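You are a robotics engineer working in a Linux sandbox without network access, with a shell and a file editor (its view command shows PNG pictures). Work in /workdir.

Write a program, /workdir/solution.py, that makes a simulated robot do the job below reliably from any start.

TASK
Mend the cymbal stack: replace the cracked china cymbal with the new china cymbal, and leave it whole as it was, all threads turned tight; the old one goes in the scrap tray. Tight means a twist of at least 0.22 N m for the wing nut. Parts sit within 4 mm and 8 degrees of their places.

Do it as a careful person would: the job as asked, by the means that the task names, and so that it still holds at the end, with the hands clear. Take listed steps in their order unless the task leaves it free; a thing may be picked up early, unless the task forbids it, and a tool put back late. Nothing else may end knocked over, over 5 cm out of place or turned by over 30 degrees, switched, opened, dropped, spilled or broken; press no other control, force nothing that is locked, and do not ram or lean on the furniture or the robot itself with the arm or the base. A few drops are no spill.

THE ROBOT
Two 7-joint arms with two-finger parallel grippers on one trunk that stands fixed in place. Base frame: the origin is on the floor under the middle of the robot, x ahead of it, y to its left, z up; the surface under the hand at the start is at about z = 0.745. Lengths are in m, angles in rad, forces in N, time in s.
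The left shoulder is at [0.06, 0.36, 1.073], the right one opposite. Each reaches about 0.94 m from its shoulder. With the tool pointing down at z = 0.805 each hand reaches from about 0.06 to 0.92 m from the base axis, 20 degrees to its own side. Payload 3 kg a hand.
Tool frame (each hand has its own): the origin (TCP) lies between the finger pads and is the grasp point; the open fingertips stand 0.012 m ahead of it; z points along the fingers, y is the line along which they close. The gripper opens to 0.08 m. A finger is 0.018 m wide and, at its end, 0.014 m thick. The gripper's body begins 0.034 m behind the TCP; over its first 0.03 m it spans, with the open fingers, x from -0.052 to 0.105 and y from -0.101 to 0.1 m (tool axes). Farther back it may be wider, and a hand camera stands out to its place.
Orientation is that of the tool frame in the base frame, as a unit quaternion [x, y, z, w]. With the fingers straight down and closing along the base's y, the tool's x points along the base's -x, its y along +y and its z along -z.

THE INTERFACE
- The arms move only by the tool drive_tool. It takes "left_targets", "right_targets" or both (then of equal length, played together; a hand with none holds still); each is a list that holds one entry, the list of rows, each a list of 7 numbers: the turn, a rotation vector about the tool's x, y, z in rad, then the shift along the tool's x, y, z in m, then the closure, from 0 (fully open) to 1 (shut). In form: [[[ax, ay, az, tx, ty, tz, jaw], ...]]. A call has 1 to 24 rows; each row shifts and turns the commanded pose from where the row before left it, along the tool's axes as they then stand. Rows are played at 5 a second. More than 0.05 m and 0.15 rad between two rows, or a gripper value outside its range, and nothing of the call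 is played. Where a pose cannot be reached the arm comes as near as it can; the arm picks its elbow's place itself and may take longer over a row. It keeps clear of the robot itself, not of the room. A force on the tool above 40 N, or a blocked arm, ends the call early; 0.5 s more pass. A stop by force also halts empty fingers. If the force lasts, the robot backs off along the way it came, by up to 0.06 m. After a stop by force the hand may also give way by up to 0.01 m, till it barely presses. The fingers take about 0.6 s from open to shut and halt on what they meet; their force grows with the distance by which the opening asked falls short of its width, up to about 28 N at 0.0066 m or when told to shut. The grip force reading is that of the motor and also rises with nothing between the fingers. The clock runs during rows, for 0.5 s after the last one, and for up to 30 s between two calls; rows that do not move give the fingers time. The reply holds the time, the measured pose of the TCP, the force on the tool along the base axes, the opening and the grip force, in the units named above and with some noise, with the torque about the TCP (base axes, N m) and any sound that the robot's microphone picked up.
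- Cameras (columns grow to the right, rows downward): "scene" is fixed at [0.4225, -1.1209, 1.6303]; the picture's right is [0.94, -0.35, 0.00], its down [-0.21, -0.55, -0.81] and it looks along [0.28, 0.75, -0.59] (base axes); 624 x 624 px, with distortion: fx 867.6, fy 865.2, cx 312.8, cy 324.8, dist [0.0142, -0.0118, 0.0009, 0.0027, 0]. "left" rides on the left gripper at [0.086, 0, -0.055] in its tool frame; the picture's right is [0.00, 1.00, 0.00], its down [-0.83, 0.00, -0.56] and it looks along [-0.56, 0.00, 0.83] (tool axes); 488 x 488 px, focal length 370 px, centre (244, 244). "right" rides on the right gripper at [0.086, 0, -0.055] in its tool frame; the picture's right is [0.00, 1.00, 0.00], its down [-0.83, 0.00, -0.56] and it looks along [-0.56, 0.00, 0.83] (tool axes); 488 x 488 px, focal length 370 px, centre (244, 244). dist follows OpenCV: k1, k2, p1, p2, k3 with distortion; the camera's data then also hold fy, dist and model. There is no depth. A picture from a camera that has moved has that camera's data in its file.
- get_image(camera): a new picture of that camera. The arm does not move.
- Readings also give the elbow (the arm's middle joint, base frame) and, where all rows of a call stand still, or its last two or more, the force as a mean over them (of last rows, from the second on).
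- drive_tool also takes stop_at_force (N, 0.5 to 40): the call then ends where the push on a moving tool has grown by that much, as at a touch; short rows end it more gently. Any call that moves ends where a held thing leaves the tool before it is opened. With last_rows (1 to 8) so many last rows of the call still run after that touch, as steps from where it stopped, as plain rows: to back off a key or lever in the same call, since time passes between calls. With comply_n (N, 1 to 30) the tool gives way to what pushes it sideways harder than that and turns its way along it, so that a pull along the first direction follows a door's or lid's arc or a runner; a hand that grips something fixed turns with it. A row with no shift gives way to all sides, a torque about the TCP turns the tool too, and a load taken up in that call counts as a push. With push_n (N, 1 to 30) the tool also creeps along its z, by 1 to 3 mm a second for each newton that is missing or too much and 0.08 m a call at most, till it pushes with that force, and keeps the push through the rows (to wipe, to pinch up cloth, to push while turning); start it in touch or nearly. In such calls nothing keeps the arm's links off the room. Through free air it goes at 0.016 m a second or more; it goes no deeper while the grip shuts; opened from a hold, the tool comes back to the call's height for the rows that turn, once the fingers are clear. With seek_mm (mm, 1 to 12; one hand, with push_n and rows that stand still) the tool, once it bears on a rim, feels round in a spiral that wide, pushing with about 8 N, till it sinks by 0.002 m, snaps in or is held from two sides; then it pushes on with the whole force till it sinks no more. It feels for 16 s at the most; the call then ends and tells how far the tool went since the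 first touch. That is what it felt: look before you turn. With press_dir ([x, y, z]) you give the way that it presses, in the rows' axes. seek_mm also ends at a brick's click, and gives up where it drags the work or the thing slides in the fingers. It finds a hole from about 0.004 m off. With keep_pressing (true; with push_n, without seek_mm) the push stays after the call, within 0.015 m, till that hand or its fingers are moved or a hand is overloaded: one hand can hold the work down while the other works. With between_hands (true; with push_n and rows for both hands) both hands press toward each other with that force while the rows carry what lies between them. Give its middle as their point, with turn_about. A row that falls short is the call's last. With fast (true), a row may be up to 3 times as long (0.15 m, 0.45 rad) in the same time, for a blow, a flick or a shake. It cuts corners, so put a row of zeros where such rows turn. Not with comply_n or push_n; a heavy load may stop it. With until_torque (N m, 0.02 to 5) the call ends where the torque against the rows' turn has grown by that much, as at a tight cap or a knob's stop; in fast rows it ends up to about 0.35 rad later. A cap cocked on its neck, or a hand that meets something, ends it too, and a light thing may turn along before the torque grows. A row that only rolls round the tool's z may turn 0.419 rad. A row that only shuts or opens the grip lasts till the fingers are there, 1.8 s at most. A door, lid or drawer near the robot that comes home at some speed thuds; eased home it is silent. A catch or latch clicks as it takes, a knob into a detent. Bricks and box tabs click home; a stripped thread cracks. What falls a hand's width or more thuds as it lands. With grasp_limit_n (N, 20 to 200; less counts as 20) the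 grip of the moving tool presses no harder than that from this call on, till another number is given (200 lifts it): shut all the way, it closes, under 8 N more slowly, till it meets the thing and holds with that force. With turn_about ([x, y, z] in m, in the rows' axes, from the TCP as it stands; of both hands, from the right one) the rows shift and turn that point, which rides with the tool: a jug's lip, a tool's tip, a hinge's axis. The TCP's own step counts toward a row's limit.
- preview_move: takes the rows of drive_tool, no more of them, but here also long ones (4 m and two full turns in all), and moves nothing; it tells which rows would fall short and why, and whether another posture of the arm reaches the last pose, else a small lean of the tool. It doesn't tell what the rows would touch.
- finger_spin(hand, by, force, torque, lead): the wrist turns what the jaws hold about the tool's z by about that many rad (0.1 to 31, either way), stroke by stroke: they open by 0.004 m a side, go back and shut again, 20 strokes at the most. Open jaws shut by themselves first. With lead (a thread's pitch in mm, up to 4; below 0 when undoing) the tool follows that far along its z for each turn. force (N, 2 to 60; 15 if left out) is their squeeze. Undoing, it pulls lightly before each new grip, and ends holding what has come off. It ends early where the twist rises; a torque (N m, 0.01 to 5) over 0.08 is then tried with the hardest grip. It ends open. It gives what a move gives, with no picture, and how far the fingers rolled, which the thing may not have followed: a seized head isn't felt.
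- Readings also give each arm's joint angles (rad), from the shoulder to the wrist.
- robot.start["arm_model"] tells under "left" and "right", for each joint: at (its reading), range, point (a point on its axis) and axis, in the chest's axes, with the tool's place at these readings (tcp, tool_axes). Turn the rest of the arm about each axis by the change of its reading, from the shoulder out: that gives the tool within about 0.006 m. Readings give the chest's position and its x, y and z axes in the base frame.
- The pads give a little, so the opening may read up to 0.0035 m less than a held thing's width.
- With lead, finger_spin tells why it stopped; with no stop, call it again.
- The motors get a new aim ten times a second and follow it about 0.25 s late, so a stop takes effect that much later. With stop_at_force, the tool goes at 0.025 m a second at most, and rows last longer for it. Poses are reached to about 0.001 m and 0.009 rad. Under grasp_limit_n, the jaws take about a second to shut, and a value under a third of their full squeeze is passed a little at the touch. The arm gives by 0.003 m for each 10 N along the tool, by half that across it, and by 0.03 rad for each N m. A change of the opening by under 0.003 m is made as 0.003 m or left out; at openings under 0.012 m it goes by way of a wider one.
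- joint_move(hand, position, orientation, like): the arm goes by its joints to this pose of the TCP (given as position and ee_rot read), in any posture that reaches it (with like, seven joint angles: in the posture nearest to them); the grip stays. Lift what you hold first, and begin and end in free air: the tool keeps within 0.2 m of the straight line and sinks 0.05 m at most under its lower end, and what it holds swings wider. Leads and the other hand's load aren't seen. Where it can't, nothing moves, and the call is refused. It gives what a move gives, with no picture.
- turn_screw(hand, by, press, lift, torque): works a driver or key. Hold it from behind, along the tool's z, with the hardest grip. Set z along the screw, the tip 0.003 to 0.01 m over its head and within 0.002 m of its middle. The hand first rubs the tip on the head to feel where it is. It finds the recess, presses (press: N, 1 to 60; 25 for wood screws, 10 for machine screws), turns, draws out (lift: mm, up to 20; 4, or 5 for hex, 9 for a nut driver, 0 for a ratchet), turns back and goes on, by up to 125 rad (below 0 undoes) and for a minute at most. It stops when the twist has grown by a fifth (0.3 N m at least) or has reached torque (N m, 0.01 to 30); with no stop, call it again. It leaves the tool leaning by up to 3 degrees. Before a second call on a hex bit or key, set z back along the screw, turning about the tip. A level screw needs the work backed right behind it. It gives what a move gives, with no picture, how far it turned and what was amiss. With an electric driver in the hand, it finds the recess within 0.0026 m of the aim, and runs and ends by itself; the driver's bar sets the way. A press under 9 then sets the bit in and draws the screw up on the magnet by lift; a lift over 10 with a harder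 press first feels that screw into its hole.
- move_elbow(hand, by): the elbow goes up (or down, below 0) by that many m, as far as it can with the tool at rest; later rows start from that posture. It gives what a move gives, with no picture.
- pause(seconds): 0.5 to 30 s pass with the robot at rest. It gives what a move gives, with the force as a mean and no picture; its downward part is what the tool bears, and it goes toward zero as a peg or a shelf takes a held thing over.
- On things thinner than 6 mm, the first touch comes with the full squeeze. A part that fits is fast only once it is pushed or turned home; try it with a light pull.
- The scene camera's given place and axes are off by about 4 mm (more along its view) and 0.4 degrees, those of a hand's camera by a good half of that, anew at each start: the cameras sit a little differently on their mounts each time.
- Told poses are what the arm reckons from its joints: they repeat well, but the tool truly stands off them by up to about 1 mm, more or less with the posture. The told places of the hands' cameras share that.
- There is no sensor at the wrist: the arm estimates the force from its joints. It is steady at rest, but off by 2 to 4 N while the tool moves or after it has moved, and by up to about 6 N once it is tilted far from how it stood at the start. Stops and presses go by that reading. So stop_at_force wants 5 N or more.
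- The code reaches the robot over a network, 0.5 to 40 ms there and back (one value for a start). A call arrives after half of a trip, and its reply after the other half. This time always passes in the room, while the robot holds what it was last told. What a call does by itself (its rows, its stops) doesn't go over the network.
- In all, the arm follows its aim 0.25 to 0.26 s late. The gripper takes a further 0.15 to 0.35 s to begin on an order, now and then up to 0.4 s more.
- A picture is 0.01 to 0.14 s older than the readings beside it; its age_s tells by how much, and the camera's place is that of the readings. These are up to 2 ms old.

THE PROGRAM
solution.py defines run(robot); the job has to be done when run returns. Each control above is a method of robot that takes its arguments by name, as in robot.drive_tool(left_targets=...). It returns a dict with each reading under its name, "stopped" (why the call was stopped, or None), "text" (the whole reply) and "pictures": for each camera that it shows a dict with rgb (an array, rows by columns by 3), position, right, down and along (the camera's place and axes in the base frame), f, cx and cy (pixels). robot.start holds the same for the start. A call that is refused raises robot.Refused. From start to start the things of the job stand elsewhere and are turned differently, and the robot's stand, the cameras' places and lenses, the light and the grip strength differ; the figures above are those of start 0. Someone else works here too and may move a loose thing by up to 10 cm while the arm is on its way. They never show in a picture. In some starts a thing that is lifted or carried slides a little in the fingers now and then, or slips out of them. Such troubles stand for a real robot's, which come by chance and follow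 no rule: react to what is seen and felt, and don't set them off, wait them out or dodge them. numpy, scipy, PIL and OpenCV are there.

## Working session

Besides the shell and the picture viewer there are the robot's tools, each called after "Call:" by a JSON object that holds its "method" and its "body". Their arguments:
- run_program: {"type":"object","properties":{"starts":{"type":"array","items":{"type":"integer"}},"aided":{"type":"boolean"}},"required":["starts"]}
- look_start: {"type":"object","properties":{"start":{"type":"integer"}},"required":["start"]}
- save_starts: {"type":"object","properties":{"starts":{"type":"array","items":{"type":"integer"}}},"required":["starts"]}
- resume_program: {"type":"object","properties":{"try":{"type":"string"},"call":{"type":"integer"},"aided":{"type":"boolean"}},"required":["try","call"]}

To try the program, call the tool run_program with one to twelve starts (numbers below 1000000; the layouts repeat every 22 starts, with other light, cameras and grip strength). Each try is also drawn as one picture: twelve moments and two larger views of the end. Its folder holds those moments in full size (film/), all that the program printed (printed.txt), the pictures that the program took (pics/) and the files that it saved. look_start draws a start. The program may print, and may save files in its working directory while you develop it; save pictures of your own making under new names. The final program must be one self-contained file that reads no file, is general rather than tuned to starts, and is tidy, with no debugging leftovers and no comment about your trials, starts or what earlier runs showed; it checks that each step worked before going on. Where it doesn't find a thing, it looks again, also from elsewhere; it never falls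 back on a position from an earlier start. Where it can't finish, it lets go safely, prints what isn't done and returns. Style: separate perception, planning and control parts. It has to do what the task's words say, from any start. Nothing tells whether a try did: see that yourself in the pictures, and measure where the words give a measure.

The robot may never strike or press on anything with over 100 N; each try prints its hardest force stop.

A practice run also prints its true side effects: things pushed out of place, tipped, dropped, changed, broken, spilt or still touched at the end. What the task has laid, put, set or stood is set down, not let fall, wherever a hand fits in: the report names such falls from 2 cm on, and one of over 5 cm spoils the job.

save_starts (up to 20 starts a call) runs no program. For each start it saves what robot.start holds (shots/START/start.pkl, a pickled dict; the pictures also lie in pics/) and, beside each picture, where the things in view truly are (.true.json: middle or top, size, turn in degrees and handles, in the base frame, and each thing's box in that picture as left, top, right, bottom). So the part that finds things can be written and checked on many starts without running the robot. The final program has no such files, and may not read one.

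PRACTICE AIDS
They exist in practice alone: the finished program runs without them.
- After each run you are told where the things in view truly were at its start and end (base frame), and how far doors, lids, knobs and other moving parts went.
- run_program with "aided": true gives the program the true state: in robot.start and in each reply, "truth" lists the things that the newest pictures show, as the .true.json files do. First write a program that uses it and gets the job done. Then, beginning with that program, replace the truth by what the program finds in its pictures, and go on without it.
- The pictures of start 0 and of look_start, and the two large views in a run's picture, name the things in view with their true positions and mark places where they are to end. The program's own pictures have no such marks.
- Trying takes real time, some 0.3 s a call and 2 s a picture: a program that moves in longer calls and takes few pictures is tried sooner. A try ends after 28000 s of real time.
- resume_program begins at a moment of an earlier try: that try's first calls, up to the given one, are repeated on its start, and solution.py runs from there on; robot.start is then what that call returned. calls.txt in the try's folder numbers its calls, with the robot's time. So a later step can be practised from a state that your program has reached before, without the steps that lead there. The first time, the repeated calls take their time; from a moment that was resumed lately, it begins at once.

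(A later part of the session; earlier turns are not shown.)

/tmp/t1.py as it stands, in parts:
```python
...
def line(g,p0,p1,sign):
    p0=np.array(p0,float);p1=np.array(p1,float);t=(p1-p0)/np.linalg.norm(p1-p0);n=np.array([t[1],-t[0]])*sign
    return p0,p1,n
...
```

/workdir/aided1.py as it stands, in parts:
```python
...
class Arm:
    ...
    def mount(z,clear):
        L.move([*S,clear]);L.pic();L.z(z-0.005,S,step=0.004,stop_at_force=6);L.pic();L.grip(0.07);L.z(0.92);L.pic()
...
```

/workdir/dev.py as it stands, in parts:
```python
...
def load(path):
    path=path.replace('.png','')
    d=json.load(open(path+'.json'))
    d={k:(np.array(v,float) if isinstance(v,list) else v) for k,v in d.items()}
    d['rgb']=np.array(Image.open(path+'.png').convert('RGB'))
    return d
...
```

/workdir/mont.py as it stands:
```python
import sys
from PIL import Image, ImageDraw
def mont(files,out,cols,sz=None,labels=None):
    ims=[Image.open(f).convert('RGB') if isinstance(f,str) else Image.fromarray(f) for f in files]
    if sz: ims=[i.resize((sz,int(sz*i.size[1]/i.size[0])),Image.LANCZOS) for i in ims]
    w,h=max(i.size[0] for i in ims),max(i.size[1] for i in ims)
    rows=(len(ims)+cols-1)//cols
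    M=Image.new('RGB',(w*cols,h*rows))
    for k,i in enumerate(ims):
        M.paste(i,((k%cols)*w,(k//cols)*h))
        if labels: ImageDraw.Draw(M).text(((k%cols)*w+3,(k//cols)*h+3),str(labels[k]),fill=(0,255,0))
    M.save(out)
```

```bash
cd /workdir; head -30 runs/014_start3/printed.txt | cut -c1-220; head -12 runs/014_start3/calls.txt | cut -c1-200; python3 - <<'E'
import pickle,numpy as np,json
from scipy.spatial.transform import Rotation as Rot
np.set_printoptions(precision=2,suppress=True,linewidth=150)
for s in [0,1,2,3,22,23,24,25]:
    st=pickle.load(open(f'shots/{s}/start.pkl','rb'))
    o=[]
    for k in ['left','right']:
        c=st['pictures'][k];R=Rot.from_quat(st[k+'_ee_rot']).as_matrix()
        o+=[*(R.T@(np.array(c['position'])-st[k+'_position'])*1000)]
    print(s,np.array(o),st['left_position'],st['pictures']['left']['position'])
E
```

```text
l move [ 0.1  0.1 -0.8] 1.6 (1) [0.6201 0.2201 1.0492] F [-1.0, -0.5, 1.1] M [-0.01, -0.21, -0.1] w 0.08 0.1 
   TRUTH [('new c', 0.81, -0.1, 0.796, 0, -90.0), ('wing ', 0.785, 0.145, 0.865, 0, -90.0), ('scrap', 0.865, -0.327, 0.766, 0, -90.0)]
r move [-0.1 -0.1  0.1] 3.0 (2) [ 0.6199 -0.2801  1.0501] F [-0.2, -0.2, -1.6] M [-0.05, 0.02, -0.05] w 0.08 0.1 
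   TRUTH [('new c', 0.81, -0.1, 0.796, 0, -90.0), ('wing ', 0.785, 0.145, 0.865, 0, -90.0), ('scrap', 0.865, -0.327, 0.766, 0, -90.0)]
r move [-0.2  0.4  0.1] 6.6 (5) [ 0.6197 -0.2797  1.0502] F [1.0, -1.1, -0.2] M [0.12, 0.22, -0.07] w 0.08 0.0 
r move [ 0.  -0.2  0.1] 10.1 (8) [ 0.74   -0.2502  1.0501] F [1.2, -0.8, 0.6] M [-0.07, 0.23, 0.04] w 0.08 0.0 
   TRUTH [('new c', 0.81, -0.1, 0.796, 0, -90.0), ('wing ', 0.785, 0.145, 0.865, 0, -90.0), ('scrap', 0.865, -0.327, 0.766, 0, -90.0)]
[0.023, 0.244, 0.126, 2.026, -0.386, 0.295, -2.665]
l move [ 0.  -0.1  1. ] 13.7 (11) [0.6201 0.22   1.0502] F [-0.2, -0.7, 0.5] M [0.17, -0.03, -0.27] w 0.08 0.1 
l move [-0.2  0.5 -0.5] 17.2 (13) [0.7398 0.1505 1.0495] F [-2.2, -2.2, 0.5] M [0.38, -0.29, -0.01] w 0.08 0.0 
   TRUTH [('new c', 0.81, -0.1, 0.796, 0, -90.0), ('wing ', 0.785, 0.145, 0.865, 0, -90.0), ('scrap', 0.865, -0.327, 0.766, 0, -90.0)]
[0.058, 0.319, 0.255, 1.901, -0.621, 0.414, -2.356]
   TRUTH [('new c', 0.81, -0.1, 0.796, 0, -90.0), ('wing ', 0.785, 0.145, 0.865, 0, -90.0), ('scrap', 0.865, -0.327, 0.766, 0, -90.0)]
l move [-0.1  0.8 -0.4] 18.9 (15) [0.7849 0.1458 0.9196] F [-1.2, -2.4, 1.5] M [0.39, -0.19, 0.0] w 0.08 0.2 
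   TRUTH [('new c', 0.81, -0.1, 0.796, 0, -90.0), ('wing ', 0.785, 0.145, 0.865, 0, -90.0), ('scrap', 0.865, -0.327, 0.766, 0, -90.0)]
l move [ 0.2 -1.   0.4] 20.7 (17) [0.7852 0.144  0.9004] F [-0.6, -0.7, 1.0] M [0.33, -0.16, -0.11] w 0.08 0.0 
   TRUTH [('new c', 0.81, -0.1, 0.796, 0, -90.0), ('wing ', 0.785, 0.145, 0.865, 0, -90.0), ('scrap', 0.865, -0.327, 0.766, 0, -90.0)]
l move [0.  0.7 0.3] 24.2 (20) [0.785  0.1457 0.9003] F [-1.7, -1.6, 0.1] M [0.37, -0.23, -0.15] w 0.08 0.1 
   TRUTH [('new c', 0.81, -0.1, 0.796, 0, -90.0), ('wing ', 0.785, 0.145, 0.865, 0, -90.0), ('scrap', 0.865, -0.327, 0.766, 0, -90.0)]
l move [ 0.2 -0.3 -0.1] 25.2 (23) [0.7852 0.1447 0.8719] F [-1.2, -1.5, 1.5] M [0.28, -0.13, -0.1] w 0.08 0.0 
l grip 26.7 (25) [0.785  0.1447 0.8721] F [-3.3, -1.2, 2.1] M [0.23, -0.2, -0.06] w 0.0138 38.2 
   TRUTH [('new c', 0.81, -0.1, 0.796, 0, -90.0), ('wing ', 0.785, 0.145, 0.865, 0, -90.0), ('scrap', 0.865, -0.327, 0.766, 0, -90.0)]
l grip 28.4 (28) [0.7851 0.1448 0.8723] F [-1.7, -1.5, 1.8] M [0.23, -0.25, -0.05] w 0.0795 0.0 
l move [-0.2  0.1 -0.4] 29.7 (29) [0.7849 0.1449 0.9496] F [0.6, 0.3, 0.1] M [0.07, -0.09, -0.27] w 0.0795 0.0 
l move [ 0.3  1.5 -1. ] 32.3 (31) [0.6003 0.3015 0.979 ] F [-1.4, -2.3, 2.5] M [0.41, -0.25, -0.28] w 0.0795 0.0 
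   TRUTH [('new c', 0.81, -0.1, 0.796, 0, -90.0), ('wing ', 0.785, 0.145, 0.865, 0, -90.0), ('scrap', 0.865, -0.327, 0.766, 0, -90.0)]
r move [-0.3  0.8  0.2] 34.8 (34) [ 0.8097 -0.0992  0.8702] F [2.0, 0.1, 0.1] M [0.02, 0.23, 0.0] w 0.08 0.1 
   TRUTH [('new c', 0.81, -0.1, 0.796, 0, -90.0), ('wing ', 0.785, 0.145, 0.865, 0, -90.0), ('scrap', 0.865, -0.327, 0.766, 0, -90.0)]
[0.154, 0.846, 0.176, 1.566, -0.469, 0.157, -2.806]
r move [ 0.4  0.3 -0.3] 36.0 (35) [ 0.8066 -0.101   0.8397] F [2.7, 0.2, -0.1] M [-0.08, 0.31, 0.1] w 0.08 0.1 
1 1.6 s drive_tool
2 1.6 s get_image
3 3.0 s drive_tool
4 3.0 s get_image
5 6.6 s drive_tool
6 10.1 s drive_tool
7 10.1 s get_image
8 13.7 s drive_tool
9 17.2 s drive_tool
10 17.2 s get_image
11 17.2 s get_image
12 18.9 s drive_tool
0 [ 86.4   -0.86 -54.37  85.8    0.57 -54.1 ] [0.5362, 0.2031, 1.0728] [0.45 0.2  1.13]
1 [ 85.6  -0.9 -54.5  86.2   0.6 -53.9] [0.468, 0.2116, 1.0803] [0.38 0.21 1.13]
2 [ 84.99   0.13 -54.37  85.6   -0.47 -54.2 ] [0.4506, 0.3084, 1.0312] [0.37 0.31 1.09]
3 [ 85.4    0.93 -54.3   85.3   -0.6  -54.  ] [0.4795, 0.2217, 1.0698] [0.39 0.22 1.12]
22 [ 86.     0.9  -54.5   85.11  -0.51 -54.23] [0.4852, 0.2114, 1.016] [0.4  0.21 1.07]
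23 [ 85.6  -0.8 -54.7  85.9   0.4 -54.1] [0.4882, 0.1799, 1.047] [0.4  0.18 1.1 ]
24 [ 85.2   0.4 -54.2  85.3  -0.7 -54. ] [0.4518, 0.2722, 1.0768] [0.37 0.27 1.13]
25 [ 86.1   -0.37 -54.5   85.39   0.4  -54.17] [0.5211, 0.2934, 1.105] [0.43 0.29 1.16]
```

```bash
cd /workdir; cat > /tmp/t2.py <<'E'
import sys; sys.path.insert(0,'/workdir')
import re,glob,json,numpy as np
np.set_printoptions(precision=1,suppress=True,linewidth=170)
a=np.arcsin(0.5625)
C=np.array([[0,1,0],[-np.cos(a),0,-np.sin(a)],[-np.sin(a),0,np.cos(a)]]).T
for s in [3,4,5]:
    d=f'runs/014_start{s}';last={};seq=[]
    for l in open(d+'/printed.txt'):
        m=re.match(r'([lr]) .*\(\d+\) \[(.*?)\]',l)
        if m: last[m[1]]=np.array(m[2].split(),float)
        if 'TRUTH' in l: seq.append(dict(last))
    fs=sorted(glob.glob(d+'/pics/*.json'))[3:]
    o={'l':[],'r':[]}
    for f,L in zip(fs,seq):
        c=json.load(open(f));k='l' if 'left' in f else 'r'
        R=np.array([c['right'],c['down'],c['along']]).T@C.T
        o[k].append(R.T@(np.array(c['position'])-L[k])*1000)
    print(s);print(np.array(o['l']).T);print(np.array(o['r']).T)
E
python3 /tmp/t2.py
```

```text
3
[[ 85.2  85.7  85.8  85.9  86.   86.4  86.7]
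 [  0.8  -0.9  -0.9  -0.8  -0.8   0.6   0.4]
 [-54.8 -54.1 -54.1 -54.6 -54.7 -54.6 -54.7]]
[[ 85.5  85.7  85.5  85.5  85.5  85.2  85.5  85.4  85.2  85.4  85.2]
 [ -0.8   0.7   0.2   0.6   0.5   0.6   0.5   0.5   0.7   0.8   0.6]
 [-54.2 -53.8 -53.9 -54.1 -53.9 -54.2 -53.9 -53.9 -54.1 -54.1 -54. ]]
4
[[ 86.1  85.7  85.7  85.3  85.3  84.8  85. ]
 [ -0.9   0.9   0.9   0.4   0.6  -0.3  -0.2]
 [-54.6 -54.7 -54.7 -54.6 -54.6 -54.6 -54.7]]
[[ 85.5  85.6  85.5  85.5  85.4  85.4  85.4  85.6  85.3  85.4  85.3]
 [  0.6  -0.5  -0.8  -0.2  -0.3  -0.2  -0.4  -0.2  -0.1  -0.6  -0.3]
 [-54.2 -54.  -54.6 -54.  -53.9 -54.  -54.  -54.1 -54.4 -54.1 -54.1]]
5
[[ 85.   85.9  85.9  86.1  86.2  85.   85.1]
 [ -0.5   0.5   0.4   0.7   0.6   0.6   0.4]
 [-54.6 -54.2 -54.2 -54.2 -54.5 -54.3 -54.4]]
[[ 86.4  84.7  84.7  85.1  84.9  85.   84.6  85.   84.8  84.7  84.9]
 [ -0.3  -0.2  -0.3  -0.4  -0.7  -0.3  -0.2  -0.4  -0.3  -0.3  -0.3]
 [-54.  -54.6 -54.6 -54.8 -54.4 -54.3 -54.4 -54.6 -54.4 -54.4 -54.4]]
```

```bash
cd /workdir; cat > /tmp/t3.py <<'E'
import sys; sys.path.insert(0,'/workdir')
from dev import *
np.set_printoptions(precision=2,suppress=True,linewidth=150)
rows=[]
segs=[((46,349),(26,388)),((31,397),(47,428))]
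def fitline(G,a,b,pol):
    a=np.array(a,float);b=np.array(b,float)
    for it in range(2):
        t=(b-a)/np.linalg.norm(b-a);n=np.array([-t[1],t[0]])
        P=a+np.linspace(0,1,25)[:,None]*(b-a);s=np.arange(-3,3.01,.1)
        Q=(P[:,None]+s[None,:,None]*n+60).astype(np.float32)
        e=cv2.remap(G[0],Q[...,0],Q[...,1],cv2.INTER_CUBIC)*n[0]+cv2.remap(G[1],Q[...,0],Q[...,1],cv2.INTER_CUBIC)*n[1]
        e=e*pol if pol else abs(e)
        o=s[e.argmax(1)];c=np.polyfit(np.linspace(0,1,25),o,1);k=abs(o-np.polyval(c,np.linspace(0,1,25)))<.7
        if k.sum()>5: c=np.polyfit(np.linspace(0,1,25)[k],o[k],1)
        a=a+n*c[1];b=b+n*(c[0]+c[1])
    return a,b
for s in range(40):
  for k in ['left','right']:
    c=load(f'shots/{s}/pics/000_{k}');g=np.sqrt(c['rgb'].astype(np.float32).mean(2));g=cv2.GaussianBlur(g,(0,0),0.8)
    gx=cv2.Sobel(g,-1,1,0)/8;gy=cv2.Sobel(g,-1,0,1)/8
    res=[]
    for side in (0,1):
        G=(gx,gy) if side==0 else (-gx[:,::-1],gy[:,::-1])
        G=[np.pad(x,60) for x in G]
        P=[];N=[]
        for a,b in segs:
            a=np.array(a,float);b=np.array(b,float);t=(b-a)/np.linalg.norm(b-a);n=np.array([-t[1],t[0]])
            P.append(a+np.linspace(0,1,20)[:,None]*(b-a));N.append(np.tile(n,(20,1)))
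        P=np.vstack(P);N=np.vstack(N)
        d=np.stack(np.meshgrid(np.arange(-34,40.1,.5),np.arange(-25,36.1,.5)),-1).reshape(-1,2)
        Q=(P[None]+d[:,None]+60).astype(np.float32)
        e=cv2.remap(G[0],Q[...,0],Q[...,1],1)*N[:,0]+cv2.remap(G[1],Q[...,0],Q[...,1],1)*N[:,1]
        sc=(e/(abs(e)+.6)).mean(1);i=sc.argmax();D=d[i]
        A=fitline(G,np.add((44,352),D),np.add((28,384),D),1);B=fitline(G,np.add((33,400),D),np.add((45,424),D),1)
        def ua(L,v): return L[0][0]+(L[1][0]-L[0][0])*(v-L[0][1])/(L[1][1]-L[0][1])
        sa=(A[1][0]-A[0][0])/(A[1][1]-A[0][1]);sb=(B[1][0]-B[0][0])/(B[1][1]-B[0][1])
        vx=400+(ua(B,400)-ua(A,400))/(sa-sb);ux=ua(A,vx)
        C=fitline(G,(ux+12,vx+4),(ux+34,vx+4),-0);Dd=fitline(G,(ux+28,vx-45),(ux+55,vx-45),0);E=fitline(G,(ux+28,vx+45),(ux+50,vx+45),0)
        res+=[ux,vx,sa,sb,(C[0][1]+C[1][1])/2-vx,(Dd[0][1]+Dd[1][1])/2-vx,(E[0][1]+E[1][1])/2-vx,sc[i]]
    rows.append(res)
r=np.array(rows).reshape(80,2,8);np.save('/tmp/fing.npy',r)
np.set_printoptions(precision=3)
for f in (np.mean,np.median,np.std,np.min,np.max): print(f(r,0))
print('sep',np.std(r[:,0,0]+r[:,1,0])/2,'lat',np.std(r[:,0,0]-r[:,1,0])/2,'roll',np.std(r[:,0,1]-r[:,1,1]))
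E
python3 /tmp/t3.py
```

```text
[[ 27.908 396.123  -0.539   0.55    3.88  -47.237  44.998   0.748]
 [ 29.856 396.087  -0.535   0.545   3.889 -47.171  45.153   0.748]]
[[ 28.706 395.03   -0.54    0.55    3.906 -47.312  44.866   0.75 ]
 [ 29.301 395.159  -0.537   0.544   3.91  -47.055  45.087   0.747]]
[[9.686 8.419 0.021 0.035 0.515 2.1   1.272 0.028]
 [9.953 8.111 0.022 0.034 0.422 1.884 1.034 0.025]]
[[  5.334 379.968  -0.575   0.467   2.793 -50.952  41.948   0.672]
 [ 11.654 380.463  -0.584   0.449   2.472 -50.963  42.796   0.7  ]]
[[ 51.389 421.626  -0.481   0.668   5.022 -42.8    49.184   0.813]
 [ 60.005 419.965  -0.462   0.613   4.92  -41.984  48.288   0.812]]
sep 7.230347137142464 lat 6.645954052437637 roll 1.3957756835289272
```

```bash
cd /workdir; cat > src/p0_head.py <<'E'
"""Mend the cymbal stack: swap the cracked china cymbal for the new one."""
from collections import namedtuple

import cv2
import numpy as np
from scipy.spatial.transform import Rotation

UP = np.array([0.0, 0.0, 1.0])


def turn(rotation_vector):
    return Rotation.from_rotvec(rotation_vector).as_matrix()


def rotation_vector(matrix):
    return Rotation.from_matrix(matrix).as_rotvec()


def gap(a, b):
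    """Horizontal distance between two places."""
    return float(np.hypot(a[0] - b[0], a[1] - b[1]))


def at_height(place, z):
    return np.array([place[0], place[1], z])
E
cat > src/p1_core.py <<'E'


# ---------------------------------------------------------------------------
# Perception: pictures, and outlines of known shapes fitted to them
# ---------------------------------------------------------------------------

CAMERA_AT = np.array([0.0856, 0.0, -0.0543])            # in the tool's frame
CAMERA_AXES = np.array([[0, 1, 0], [-0.8268, 0, -0.5625], [-0.5625, 0, 0.8268]]).T

ANY, RED, DARK = range(3)       # kinds of edge: any contrast, red inside, dark inside


class Pose(namedtuple('Pose', 'at axes')):
    def world(self, points):
        return points @ self.axes.T + self.at

    def local(self, points):
        return (points - self.at) @ self.axes

    def moved(self, step):
        return Pose(self.at + step[:3], turn(step[3:]) @ self.axes)

    @property
    def tilt(self):
        return float(np.arccos(np.clip(self.axes[2, 2], -1, 1)))

    @property
    def yaw(self):
        return float(np.arctan2(self.axes[1, 0], self.axes[0, 0]))


def upright(place, yaw=0.0):
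    return Pose(np.array(place, float), turn(UP * yaw))


class View:
    """A hand camera's picture. `mount` is the true camera within the told one."""

    def __init__(self, picture, opening, mount=upright([0, 0, 0])):
        told = Pose(np.array(picture['position'], float),
                    np.column_stack([picture[k] for k in ('right', 'down', 'along')]))
        self.camera = Pose(told.world(mount.at), told.axes @ mount.axes)
        tool_axes = told.axes @ CAMERA_AXES.T
        self.tool = Pose(told.at - tool_axes @ CAMERA_AT, tool_axes)
        self.focal = picture['f']
        self.centre = np.array([picture['cx'], picture['cy']]) - 0.5
        rgb = cv2.GaussianBlur(picture['rgb'].astype(np.float32), (0, 0), 0.7)
        r, g, b = cv2.split(rgb)
        self.rgb = rgb
        self.red = np.clip((r - g - 1.5 * np.maximum(g - b, 0)) / (r + g + b + 20), 0, 0.4)
        self.layers = np.dstack([np.sqrt(rgb), self.red])
        self.free = np.ones(rgb.shape[:2], np.float32)
        if opening is not None:
            self._mask_fingers(opening)

    def _mask_fingers(self, opening):
        pad = [(x, y, z) for x in (-0.009, 0.009) for y in (0, 0.014) for z in (-0.005, 0.011)]
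        shank = [(x, y, z) for x in (-0.010, 0.010)
                 for y, z in ((0.008, -0.005), (0.015, -0.005), (0.025, -0.035), (0.045, -0.035))]
        for side in (-1, 1):
            for corners in (pad, shank):
                corners = (np.array(corners) + [0, opening / 2, 0]) * [1, side, 1]
                pixels = self.project(self.tool.world(corners)).round().astype(np.int32)
                cv2.fillConvexPoly(self.free, cv2.convexHull(pixels), 0)
        self.free = cv2.erode(self.free, np.ones((5, 5)), borderValue=0)

    def project(self, points):
        q = self.camera.local(points)
        return self.centre + self.focal * q[..., :2] / np.maximum(q[..., 2:], 1e-3)

    def sample(self, image, pixels, outside=cv2.BORDER_REPLICATE):
        return cv2.remap(image, pixels.astype(np.float32), None, cv2.INTER_LINEAR, borderMode=outside)

    def shows(self, pixels):
        return self.sample(self.free, pixels.reshape(1, -1, 2), cv2.BORDER_CONSTANT)[0] > 0.5


Outline = namedtuple('Outline', 'points tangents kinds weights')


def join(outlines):
    return Outline(*map(np.concatenate, zip(*outlines)))


def circle(radius, height, kind=ANY, count=48, weight=1.0, inside=True):
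    angles = np.linspace(0, 2 * np.pi, count, endpoint=False)
    c, s, zero = np.cos(angles), np.sin(angles), np.zeros(count)
    return Outline(np.column_stack([radius * c, radius * s, zero + height]),
                   np.column_stack([-s, c, zero]) * (1 if inside else -1),
                   np.full(count, kind), zero + weight)


def segment(start, end, kind=ANY, count=12, weight=1.0):
    """A straight edge; seen from the camera, its inside lies to the left."""
    points = np.linspace(start, end, count)
    return Outline(points, np.tile(points[-1] - points[0], (count, 1)),
                   np.full(count, kind), np.full(count, weight))


def unhidden(outline, eye, cylinders):
    """The part of an outline that no upright cylinder (radius, bottom, top) hides from the eye."""
    p, rays = outline.points, eye - outline.points
    rise = np.where(np.abs(rays[:, 2]) < 1e-6, 1e-6, rays[:, 2])
    nearest = -np.sum(p[:, :2] * rays[:, :2], 1) / (np.sum(rays[:, :2] ** 2, 1) + 1e-12)
    seen = np.ones(len(p), bool)
    for radius, bottom, top in cylinders:
        first, last = np.sort([(bottom - p[:, 2]) / rise, (top - p[:, 2]) / rise], axis=0)
        first = np.maximum(first, 0)
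        closest = p[:, :2] + np.clip(nearest, first, last)[:, None] * rays[:, :2]
        seen &= (last <= first + 1e-4) | (np.hypot(*closest.T) > radius - 2e-4)
    return Outline(*(a[seen] for a in outline))


Match = namedtuple('Match', 'pose score seen')


class EdgeProfiles:
    """Edge strength along the normals of a projected outline."""
    STEP = 0.5

    def __init__(self, view, shape, pose, spread, span):
        outline = shape(pose.local(view.camera.at))
        pixels = view.project(pose.world(outline.points))
        shown = view.shows(pixels)
        self.seen = outline.weights[shown].sum() / outline.weights.sum()
        self.outline = outline = Outline(*(a[shown] for a in outline))
        if shown.sum() < 8:
            self.seen = 0.0
            return
        pixels = pixels[shown]
        ahead = outline.points + 1e-4 * outline.tangents / np.linalg.norm(outline.tangents, axis=1)[:, None]
        along = view.project(pose.world(ahead)) - pixels
        along /= np.linalg.norm(along, axis=1)[:, None] + 1e-12
        normals = along[:, ::-1] * [-1, 1]
        self.pixels, self.normals = pixels, normals
        self.slopes = np.column_stack([
            np.sum((view.project(pose.moved(step).world(outline.points)) - pixels) * normals, 1) * 100
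            for step in np.diag(spread) / 100])
        half = int(min(span * np.abs(self.slopes).sum(1).max() + 4, 60) / self.STEP)
        self.offsets = np.arange(-half, half + 1) * self.STEP
        grid = pixels[:, None] + normals[:, None] * self.offsets[:, None]
        tones = np.mean([view.sample(view.layers, grid + k * along[:, None]) for k in (-1, 0, 1)], 0)
        change = np.gradient(tones, self.STEP, axis=1)
        by_kind = np.stack([np.linalg.norm(change[..., :3], axis=2) / 0.45,
                            -change[..., 3] / 0.025,
                            change[..., :3].mean(2) / 0.25])
        self.raw = np.maximum(by_kind[outline.kinds, np.arange(len(pixels))], 0)
        self.raw *= view.sample(view.free, grid, cv2.BORDER_CONSTANT) > 0.5
        self.strength = (self.raw / (self.raw + 1)).astype(np.float32)

    def best_step(self, span, samples):
        """The change of pose, in spreads, that lays the outline on the strongest edges."""
        random = np.random.default_rng(0)
        rows = np.arange(len(self.strength))
        kept = np.zeros((1, 6))
        for scale in span * 0.45 ** np.arange(6):
            steps = kept[random.integers(len(kept), size=samples)] + scale * random.uniform(-1, 1, (samples, 6))
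            steps = np.clip(np.vstack([kept, steps]), -span, span)
            blur = max(0.12 * scale * np.abs(self.slopes).sum(1).mean() / self.STEP, 0.3)
            strength = cv2.GaussianBlur(self.strength, (2 * int(2 * blur) + 3, 1), blur)
            columns = ((steps @ self.slopes.T - self.offsets[0]) / self.STEP + 0.5).astype(int)
            values = strength[rows, np.clip(columns, 0, len(self.offsets) - 1)] @ self.outline.weights
            kept = steps[np.argsort(-values)[:12]]
        return kept[0]

    def nearest_edges(self, within):
        """For each point, the offset (px) and the strength of the best edge near it."""
        raw = self.raw
        peaks = (raw[:, 1:-1] >= raw[:, :-2]) & (raw[:, 1:-1] > raw[:, 2:])
        merit = peaks * self.strength[:, 1:-1] * np.exp(-0.5 * (self.offsets[1:-1] / within) ** 2)
        rows, best = np.arange(len(raw)), merit.argmax(1) + 1
        before, peak, after = raw[rows, best - 1], raw[rows, best], raw[rows, best + 1]
        shift = np.clip(0.5 * (after - before) / np.maximum(2 * peak - before - after, 1e-6), -0.5, 0.5)
        return self.offsets[best] + shift * self.STEP, merit.max(1)


def fit(view, shape, guess, shift, rise=0.0, tilt=0.0, yaw=0.0, samples=500):
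    """Fit a shape near a guessed pose; the four bounds tell how far it may be off."""
    spread = np.array([shift, shift, rise, tilt, tilt, yaw])
    pose, total = guess, np.zeros(6)
    for span in (1.0, 0.25):
        profiles = EdgeProfiles(view, shape, pose, spread, span)
        if not profiles.seen:
            return Match(guess, 0.0, 0.0)
        step = profiles.best_step(span, samples) * (spread > 0)
        pose, total = pose.moved(step * spread), total + step
    for within in (1.5, 1.0, 1.0):
        profiles = EdgeProfiles(view, shape, pose, spread, 0)
        if not profiles.seen:
            return Match(guess, 0.0, 0.0)
        offsets, merit = profiles.nearest_edges(within)
        weights = merit * profiles.outline.weights
        weighted = profiles.slopes.T * weights
        step = np.linalg.solve(weighted @ profiles.slopes + 2 * np.eye(6), weighted @ offsets - 2 * total)
        pose, total = pose.moved(step * spread), total + step
    return Match(pose, float(weights.sum() / profiles.outline.weights.sum()), profiles.seen)


def finger_outline(eye):
    """Where the dark pads meet the light fingers, with the jaws wide open."""
    edges = []
    for side in (-1, 1):
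        ends = [((0.009, 0.04916, 0.008), (0.009, 0.04916, -0.003)),
                ((0.008, 0.04827, -0.0048), (-0.008, 0.04827, -0.0048)),
                ((0.009, 0.047, -0.0048), (0.009, 0.041, -0.0048))]
        for pair, kind, count in zip(ends, (DARK, DARK, ANY), (20, 20, 8)):
            edges.append(segment(*(np.array(pair) * [1, side, 1])[::-side], kind, count))
    return join(edges)


def find_mount(picture):
    """The camera's true place on its mount, from where it sees the open fingers."""
    view = View(picture, None)
    view.camera = Pose(CAMERA_AT, CAMERA_AXES)
    rough = max((fit(view, finger_outline, upright(CAMERA_AXES[:, 2] * depth), 0.006, 0.006, samples=1500)
                 for depth in (-0.005, 0.0, 0.005)), key=lambda match: match.score)
    match = fit(view, finger_outline, rough.pose, 0.002, 0.002)
    return upright(-match.pose.at @ CAMERA_AXES), match.score
E
cat > lib.py <<'E'
import glob
_src=''.join(open(f).read() for f in sorted(glob.glob('/workdir/src/p[0-2]*.py')))
exec(compile(_src,'lib','exec'))
from dev import load,mont,truth
import re,json,os,time
np.set_printoptions(precision=2,suppress=True,linewidth=170)
def draw(view,shape,pose,k=3,box=None,col=(0,255,0),img=None):
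    o=shape(pose.local(view.camera.at));px=view.project(pose.world(o.points));sh=view.shows(px)
    a=cv2.resize(view.rgb.astype(np.uint8),None,fx=k,fy=k,interpolation=cv2.INTER_CUBIC) if img is None else img
    for p,s in zip(px,sh):
        cv2.circle(a,tuple(int(v*16) for v in ((p+.5)*k-.5)),18,col if s else (0,0,255),-1,cv2.LINE_AA,4)
    if box is not None:
        c=view.project(pose.at) if np.isscalar(box) else np.array(box[:2]);h=box if np.isscalar(box) else box[2]
        a=cv2.getRectSubPix(a,(2*h*k,2*h*k),(float(int(c[0]*k)),float(int(c[1]*k))))
    return a
E
cat > /tmp/t4.py <<'E'
import sys; sys.path.insert(0,'/workdir')
from lib import *
o=[];t=time.time()
for s in range(40):
    for k in ['left','right']:
        m,sc=find_mount(load(f'shots/{s}/pics/000_{k}'));o.append([*m.at*1000,sc])
o=np.array(o);print(time.time()-t,o.mean(0),o.std(0),o.min(0),o.max(0))
r=np.load('/tmp/fing.npy')
A=np.column_stack([r[:,0,0],r[:,1,0],r[:,:,1].mean(1),np.ones(80)]);print(np.abs(A@np.linalg.lstsq(A,o[:,:3],rcond=None)[0]-o[:,:3]).max(0))
for s in (3,4,5):
  for k in ['left']:
    print(np.array([[*(lambda m:[*m[0].at*1000,m[1]])(find_mount(load(f)))] for f in sorted(glob.glob(f'runs/014_start{s}/pics/*{k}.png'))[:6]]).T)
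E
python3 /tmp/t4.py
```

```text
7.085870265960693 [ 0.22 -0.06 -0.15  0.81] [1.52 1.31 2.83 0.05] [-3.42 -2.96 -6.86  0.62] [4.06 2.53 5.79 0.9 ]
[0.23 0.21 0.37]
[[ 0.5   0.5   0.48  0.48  0.47  0.48]
 [ 0.57  0.59  0.57  0.57  0.56  0.59]
 [-1.41 -1.38 -1.35 -1.35 -1.36 -1.36]
 [ 0.74  0.74  0.76  0.76  0.77  0.76]]
[[ 1.77  1.76  1.73  1.73  1.74  1.74]
 [-2.96 -2.95 -2.94 -2.94 -2.96 -2.96]
 [ 5.43  5.44  5.44  5.44  5.42  5.44]
 [ 0.83  0.85  0.87  0.87  0.87  0.87]]
[[0.6  0.6  0.55 0.56 0.54 0.57]
 [1.73 1.73 1.72 1.72 1.72 1.73]
 [1.76 1.77 1.8  1.8  1.78 1.75]
 [0.88 0.88 0.84 0.84 0.82 0.87]]
```

```bash
cd /workdir; python3 - <<'E'
s=open('src/p1_core.py').read()
i=s.index('def find_mount')
s=s[:i]+'''def find_mount(picture):
    """The camera's true place on its mount, from where it sees the open fingers, and the fit's score."""
    view = View(picture, None)
    view.camera = upright([0, 0, 0])
    tool = Pose(-CAMERA_AT @ CAMERA_AXES, CAMERA_AXES.T)
    rough = max((fit(view, finger_outline, Pose(tool.at + UP * depth, tool.axes), 0.007, 0.006, samples=1500)
                 for depth in (-0.006, 0.0, 0.006)), key=lambda match: match.score)
    match = fit(view, finger_outline, rough.pose, 0.002, 0.002, yaw=0.012)
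    axes = tool.axes @ match.pose.axes.T
    return Pose(tool.at - axes @ match.pose.at, axes), match.score
'''
open('src/p1_core.py','w').write(s)
E
cat >> lib.py <<'E'
def oldrun(d,mountpic=None):
    """pictures of an exploration run with opening and truth"""
    w={'l':0.08,'r':0.08};seq=[]
    for l in open(d+'/printed.txt'):
        m=re.match(r'([lr]) .* w ([\d.]+) ',l)
        if m: w[m[1]]=float(m[2])
        if 'TRUTH' in l: seq.append((dict(w),eval(l.split('TRUTH')[1])))
    fs=[f for f in sorted(glob.glob(d+'/pics/*.png')) if '/000_' not in f]
    assert len(fs)==len(seq),(len(fs),len(seq))
    s=int(d.split('start')[1]);M={k:find_mount(load(f'shots/{s}/pics/000_{k}'))[0] for k in ('left','right')}
    out=[]
    for f,(w,t) in zip(fs,seq):
        k='left' if 'left' in f else 'right'
        out.append((os.path.basename(f)[:-4],View(load(f),w[k[0]],M[k]),t))
    return out
E
python3 /tmp/t4.py | head -2; cat > /tmp/t5.py <<'E'
import sys; sys.path.insert(0,'/workdir')
from lib import *
D=oldrun('runs/009_start2')
for n,v,t in D[:6]+D[12:14]: print(n,v.camera.at*1000,[x for x in t])
print(json.load(open('shots/2/pics/000_scene.true.json'))['things'][:9])
E
python3 /tmp/t5.py | cut -c1-1500
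```

```text
6.757612943649292 [ 0.22 -0.06 -0.15  0.85] [1.54 1.31 2.83 0.03] [-3.31 -2.95 -6.86  0.78] [4.13 2.54 5.78 0.9 ]
[0.33 0.16 0.37]
064_left [869.42 194.87 974.  ] [('felt', 0.835, 0.195, 0.825, 0, -90.0), ('felt', 0.684, 0.365, 0.754, 0, -90.0), ('table', 0.835, 0.195, 0.81, 0, -90.0)]
068_left [871.6  196.37 985.19] [('felt', 0.836, 0.196, 0.883, 3, -89.0), ('felt', 0.684, 0.365, 0.754, 0, -90.0), ('table', 0.835, 0.195, 0.81, 0, -90.0)]
077_left [869.63 195.68 959.3 ] [('crack', 0.835, 0.195, 0.801, 0, -90.0), ('table', 0.835, 0.195, 0.81, 0, -90.0)]
082_left [870.39 196.17 999.29] [('crack', 0.836, 0.196, 0.892, 0, -90.0), ('table', 0.835, 0.195, 0.81, 0, -90.0)]
090_left [874.12 195.08 990.9 ] [('crack', 0.671, 0.055, 0.76, 0, -90.0), ('table', 0.835, 0.195, 0.81, 0, -90.0)]
092_left [ 774.    444.38 1040.59] [('crack', 0.671, 0.055, 0.76, 0, -90.0), ('table', 0.835, 0.195, 0.81, 0, -90.0)]
135_left [ 704.71   55.66 1000.79] [('new c', 0.669, 0.055, 0.893, 0, -91.0), ('table', 0.835, 0.195, 0.81, 0, -90.0)]
137_left [ 760.21  196.76 1000.09] [('new c', 0.725, 0.196, 0.893, 0, -91.0), ('table', 0.835, 0.195, 0.81, 0, -90.0)]
[{'name': 'cymbal felt', 'centre': [0.835, 0.195, 0.845], 'size': [0.035, 0.035, 0.018], 'yaw': -90.0, 'tilt': 0, 'foot_top_z': [0.836, 0.854], 'box': [257, 500, 289, 537]}, {'name': 'new china cymbal', 'centre': [0.86, -0.05, 0.796], 'size': [0.177, 0.177, 0.03], 'yaw': -90.0, 'tilt': 0, 'foot_top_z': [0.781, 0.811], 'box': [275, 339, 408, 444]}, {'name': 'small bell cymbal', 'centre': [0.835, 0.195, 0.823], 'size': [0.128, 0.128, 0.026], 'yaw': -90.0, 'tilt': 0, 'foot_top_z': [0.81, 0.836], 'box': [217, 484, 332, 589]}, {'name': 'wing nut', 'centre': [0.835, 0.195, 0.865], 'size': [0.046, 0.023, 0.022], 'yaw': -90.0, 'tilt': 0, 'foot_top_z':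 [0.854, 0.876], 'box': [261, 488, 284, 527]}, {'name': 'cracked china cymbal', 'centre': [0.835, 0.195, 0.801], 'size': [0.177, 0.177, 0.03], 'yaw': -90.0, 'tilt': 0, 'foot_top_z': [0.786, 0.816], 'box': [196, 476, 353, 621]}, {'name': 'scrap', 'top': [0.915, -0.277, 0.758], 'size': [0.219, 0.219], 'yaw': -90.0}]
```

```bash
cd /workdir; cat > /tmp/t6.py <<'E'
import sys; sys.path.insert(0,'/workdir')
from lib import *
import matplotlib; matplotlib.use('Agg'); import matplotlib.pyplot as plt
def score(v,c,rs,hs):
    th=np.linspace(0,2*np.pi,90,endpoint=False);out=np.zeros((len(hs),len(rs)));cnt=out.copy()
    gx=cv2.Sobel(v.layers[...,:3],-1,1,0)/8;gy=cv2.Sobel(v.layers[...,:3],-1,0,1)/8
    for i,h in enumerate(hs):
        f=lambda t:v.project(np.stack([c[0]+rs[:,None]*np.cos(t),c[1]+rs[:,None]*np.sin(t),np.full((len(rs),len(t)),h)],-1))
        p=f(th);t=f(th+1e-3)-p;t/=np.linalg.norm(t,axis=-1)[...,None]
        e=np.linalg.norm(-v.sample(gx,p)*t[...,1:]+v.sample(gy,p)*t[...,:1],axis=-1);e=e/(e+.6);m=v.sample(v.free,p,cv2.BORDER_CONSTANT)>.5
        out[i]=(e*m).sum(1);cnt[i]=m.sum(1)
    return out,cnt
fig,ax=plt.subplots(2,2,figsize=(19,14))
def acc(a,items,rs,hs):
    S=0;N=0
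    for v,c in items:
        s,n=score(v,c,rs,hs);S=S+s;N=N+n
    a.imshow(S/(N+1e-9),extent=[rs[0]*1e3,rs[-1]*1e3,hs[0]*1e3,hs[-1]*1e3],origin='lower',aspect='auto',cmap='turbo');a.minorticks_on();a.grid(alpha=.3)
R=[oldrun(f'runs/014_start{s}') for s in range(3,15)]
get=lambda t,n:[x for x in t if x[0].startswith(n)][0][1:4]
it=[(v,get(t,'wing')) for D in R for n,v,t in D if n[:3] in('016','018','021')]
acc(ax[0,0],it,np.arange(.002,.030,.0001),np.arange(.810,.880,.0004))
acc(ax[0,1],it,np.arange(.055,.093,.0001),np.arange(.780,.822,.0004))
it=[(v,get(t,'new')) for D in R for n,v,t in D if n[:3] in('032',)]
acc(ax[1,0],it,np.arange(.002,.030,.0001),np.arange(.785,.825,.0004))
acc(ax[1,1],it,np.arange(.075,.093,.0001),np.arange(.770,.80,.0004))
plt.tight_layout();plt.savefig('m1.png',dpi=80)
print([n for n,v,t in R[0]])
E
python3 /tmp/t6.py
```

```text
Traceback (most recent call last):
  File "/tmp/t6.py", line 3, in <module>
    import matplotlib; matplotlib.use('Agg'); import matplotlib.pyplot as plt
    ^^^^^^^^^^^^^^^^^
ModuleNotFoundError: No module named 'matplotlib'
```

View /workdir/m1.png

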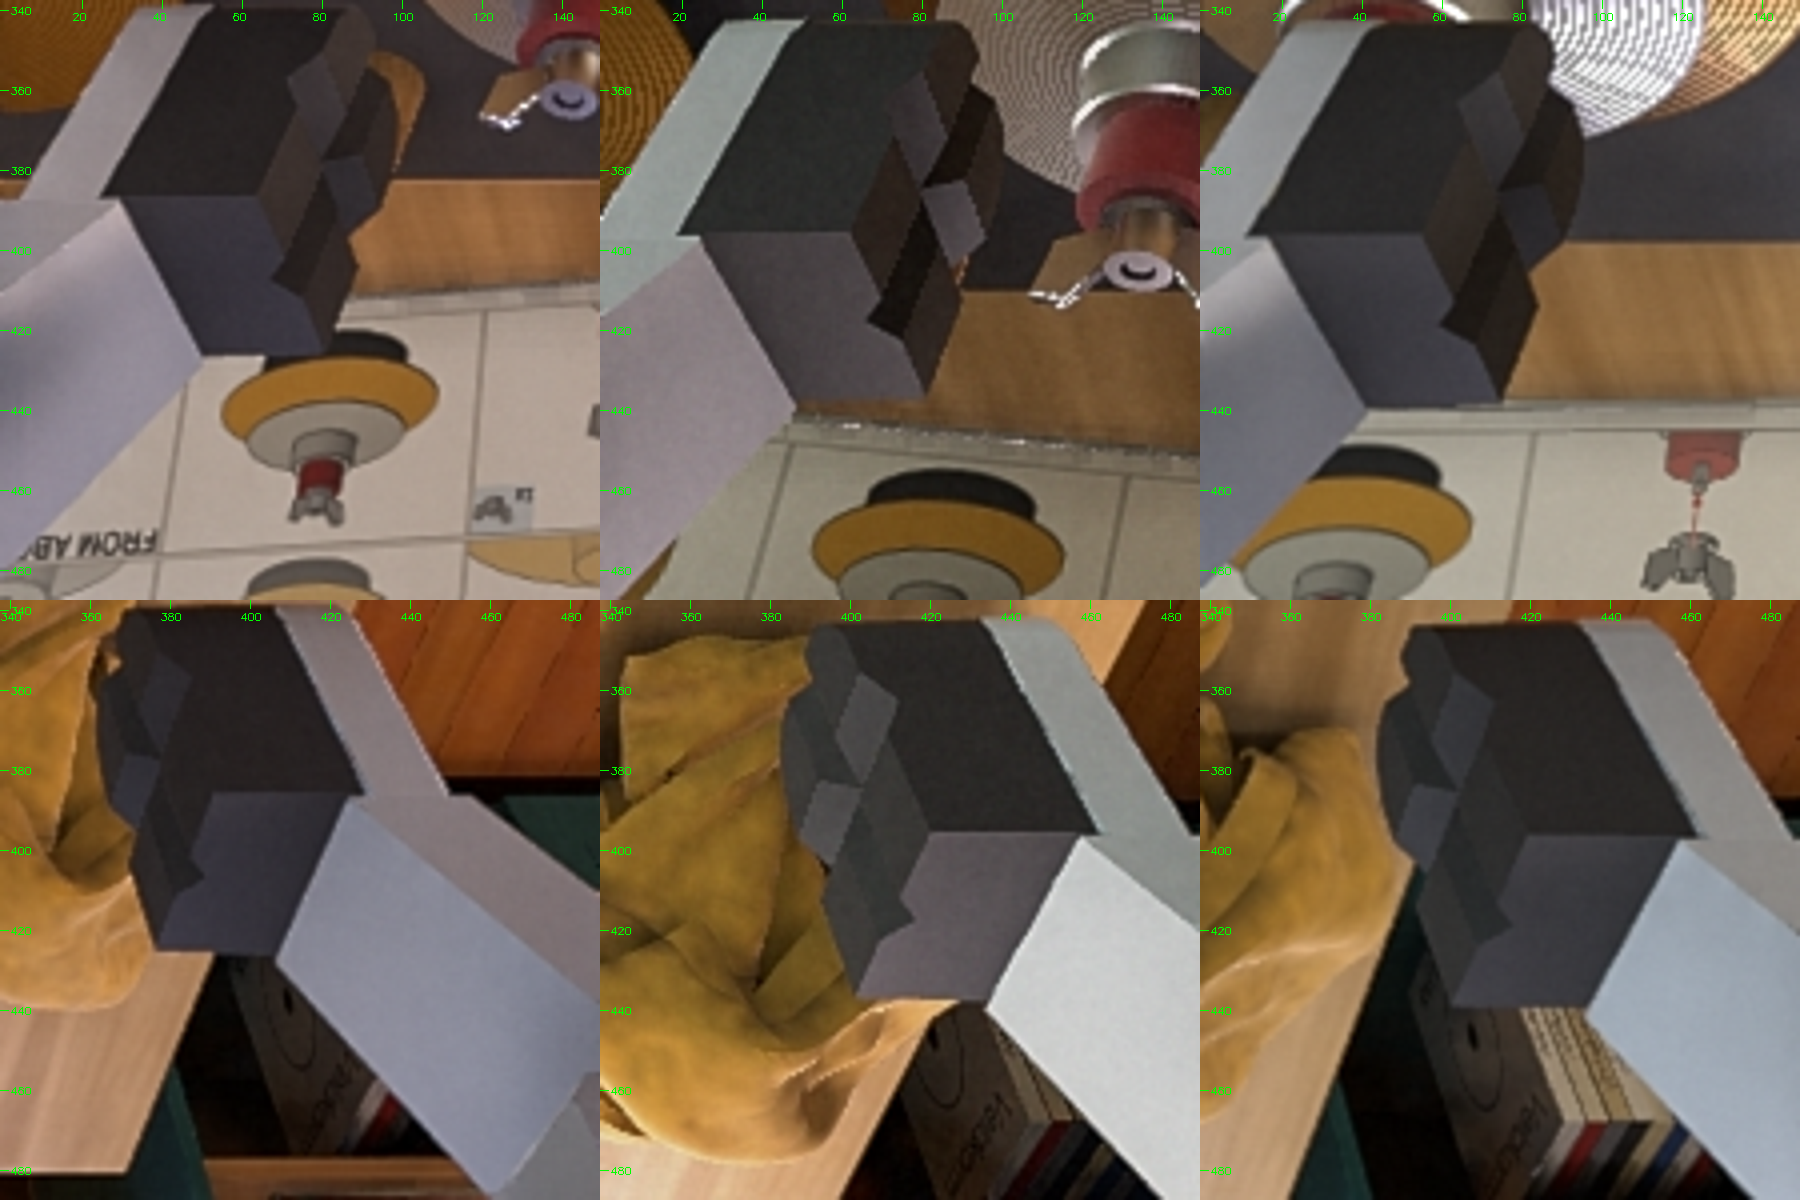

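```bash
cd /workdir; cat > /tmp/t6.py <<'E'
import sys; sys.path.insert(0,'/workdir')
from lib import *
def score(v,c,rs,hs):
    th=np.linspace(0,2*np.pi,90,endpoint=False);out=np.zeros((len(hs),len(rs)));cnt=out.copy()
    gx=cv2.Sobel(v.layers[...,:3],-1,1,0)/8;gy=cv2.Sobel(v.layers[...,:3],-1,0,1)/8
    for i,h in enumerate(hs):
        f=lambda t:v.project(np.stack([c[0]+rs[:,None]*np.cos(t),c[1]+rs[:,None]*np.sin(t),np.full((len(rs),len(t)),h)],-1))
        p=f(th);t=f(th+1e-3)-p;t/=np.linalg.norm(t,axis=-1)[...,None]
        e=np.linalg.norm(-v.sample(gx,p)*t[...,1:]+v.sample(gy,p)*t[...,:1],axis=-1);e=e/(e+.8);m=v.sample(v.free,p,cv2.BORDER_CONSTANT)>.5
        out[i]=(e*m).sum(1);cnt[i]=m.sum(1)
    return out,cnt
def acc(items,rs,hs):
    S=0;N=0
    for v,c in items:
        s,n=score(v,c,rs,hs);S=S+s;N=N+n
    m=S/(N+1e-9)
    from scipy.ndimage import maximum_filter
    pk=np.argwhere((m==maximum_filter(m,(9,9))));pk=sorted(pk,key=lambda p:-m[tuple(p)])[:12]
    print([(round(rs[j]*1e3,1),round(hs[i]*1e3,1),round(m[i,j],2)) for i,j in pk])
    a=cv2.applyColorMap(cv2.resize(((m-m.min())/np.ptp(m)*255).astype(np.uint8)[::-1],(760,560)),cv2.COLORMAP_TURBO)[...,::-1].copy()
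    for r in range(int(rs[0]*500+1)*2,int(rs[-1]*1e3)+1,2):
        x=int((r/1e3-rs[0])/np.ptp(rs)*760);cv2.line(a,(x,545),(x,560),(255,255,255));cv2.putText(a,str(r),(x-8,540),0,.4,(255,255,255))
    for h in range(int(hs[0]*200+1)*5,int(hs[-1]*1e3)+1,5):
        y=560-int((h/1e3-hs[0])/np.ptp(hs)*560);cv2.line(a,(0,y),(12,y),(255,255,255));cv2.putText(a,str(h),(14,y+4),0,.4,(255,255,255))
    return a
if __name__=='__main__':
    R=[oldrun(f'runs/014_start{s}') for s in range(3,15)]
    get=lambda t,n:[x for x in t if x[0].startswith(n)][0][1:4]
    st=lambda eye: join([circle(.0885,.786),circle(.064,.810),circle(.0175,.854,RED)])
    it=[];E=[]
    for D in R:
        for n,v,t in D[4:7]:
            c=get(t,'wing');m=fit(v,st,upright([*c[:2],0]),.003);it.append((v,m.pose.at));E.append([*(m.pose.at[:2]-c[:2])*1e3,m.score])
    print(np.array(E).reshape(12,9))
    o=[acc(it,np.arange(.002,.030,.0001),np.arange(.810,.880,.0004)),acc(it,np.arange(.055,.093,.0001),np.arange(.780,.822,.0004))]
    st=lambda eye: join([circle(.0885,.781),circle(.0245,.811)])
    it=[(v,fit(v,st,upright([*get(t,'new')[:2],0]),.003).pose.at) for D in R for n,v,t in D[9:10]]
    o+=[acc(it,np.arange(.002,.030,.0001),np.arange(.785,.825,.0004)),acc(it,np.arange(.075,.093,.0001),np.arange(.770,.80,.0004))]
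    mont(o,'m1.png',2)
E
python3 /tmp/t6.py | sed 's/np.float64//g'
```

```text
[[ 0.97  0.22  0.35  0.81  0.3   0.4   1.29  0.27  0.28]
 [-0.06 -0.67  0.44  0.61 -1.1   0.49  0.47 -0.71  0.41]
 [ 1.31 -0.27  0.54  1.28 -0.49  0.5   1.52 -0.78  0.44]
 [ 0.62  0.22  0.39  1.06 -0.09  0.43  1.39  0.23  0.36]
 [-0.2  -0.12  0.48  0.69  0.75  0.5   0.5   0.51  0.35]
 [-0.18  0.89  0.47  0.26  1.1   0.42  0.94  0.45  0.35]
 [-0.95 -0.06  0.6  -0.22 -0.43  0.54 -0.11 -1.38  0.49]
 [ 0.05 -0.08  0.48  0.83 -0.04  0.5   1.66 -0.04  0.36]
 [-0.47  0.51  0.51 -0.21 -0.03  0.48  0.26  0.04  0.4 ]
 [-0.16  1.49  0.54  0.88  1.35  0.5   1.26  1.01  0.42]
 [ 0.77  0.63  0.4   1.08  0.91  0.43  1.2   1.    0.31]
 [ 0.71 -0.6   0.4   1.21 -0.69  0.42  1.57 -0.37  0.33]]
[((17.6), (854.8), (0.62)), ((4.3), (868.4), (0.61)), ((23.2), (837.2), (0.52)), ((3.1), (867.2), (0.51)), ((7.8), (868.4), (0.51)), ((24.1), (834.8), (0.5)), ((27.0), (824.4), (0.48)), ((12.0), (857.6), (0.47)), ((26.9), (819.2), (0.47)), ((26.2), (829.2), (0.46)), ((26.0), (822.4), (0.45)), ((24.8), (840.4), (0.44))]
[((64.6), (813.2), (0.72)), ((89.3), (788.4), (0.53)), ((72.0), (791.2), (0.35)), ((71.2), (781.6), (0.35)), ((72.7), (781.6), (0.33)), ((73.1), (785.6), (0.33)), ((74.6), (787.2), (0.3)), ((75.8), (780.0), (0.3)), ((74.8), (791.2), (0.3)), ((76.4), (782.0), (0.29)), ((76.1), (784.8), (0.29)), ((79.9), (780.0), (0.25))]
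[((3.8), (821.4), (0.58)), ((24.4), (811.4), (0.55)), ((5.7), (816.2), (0.52)), ((26.5), (805.0), (0.51)), ((4.1), (810.2), (0.5)), ((2.5), (806.2), (0.47)), ((21.7), (785.0), (0.36)), ((19.3), (785.0), (0.32)), ((15.8), (785.0), (0.29)), ((18.7), (797.0), (0.26)), ((13.1), (787.8), (0.21)), ((17.8), (813.8), (0.07))]
[((89.3), (785.6), (0.72)), ((75.9), (788.4), (0.14)), ((75.1), (770.4), (0.14)), ((75.6), (775.6), (0.14)), ((75.6), (783.2), (0.13)), ((77.7), (772.4), (0.13)), ((77.5), (784.8), (0.13)), ((78.5), (782.8), (0.13)), ((78.5), (775.2), (0.13)), ((80.2), (784.0), (0.13)), ((76.8), (774.0), (0.13)), ((75.8), (795.2), (0.13))]
```

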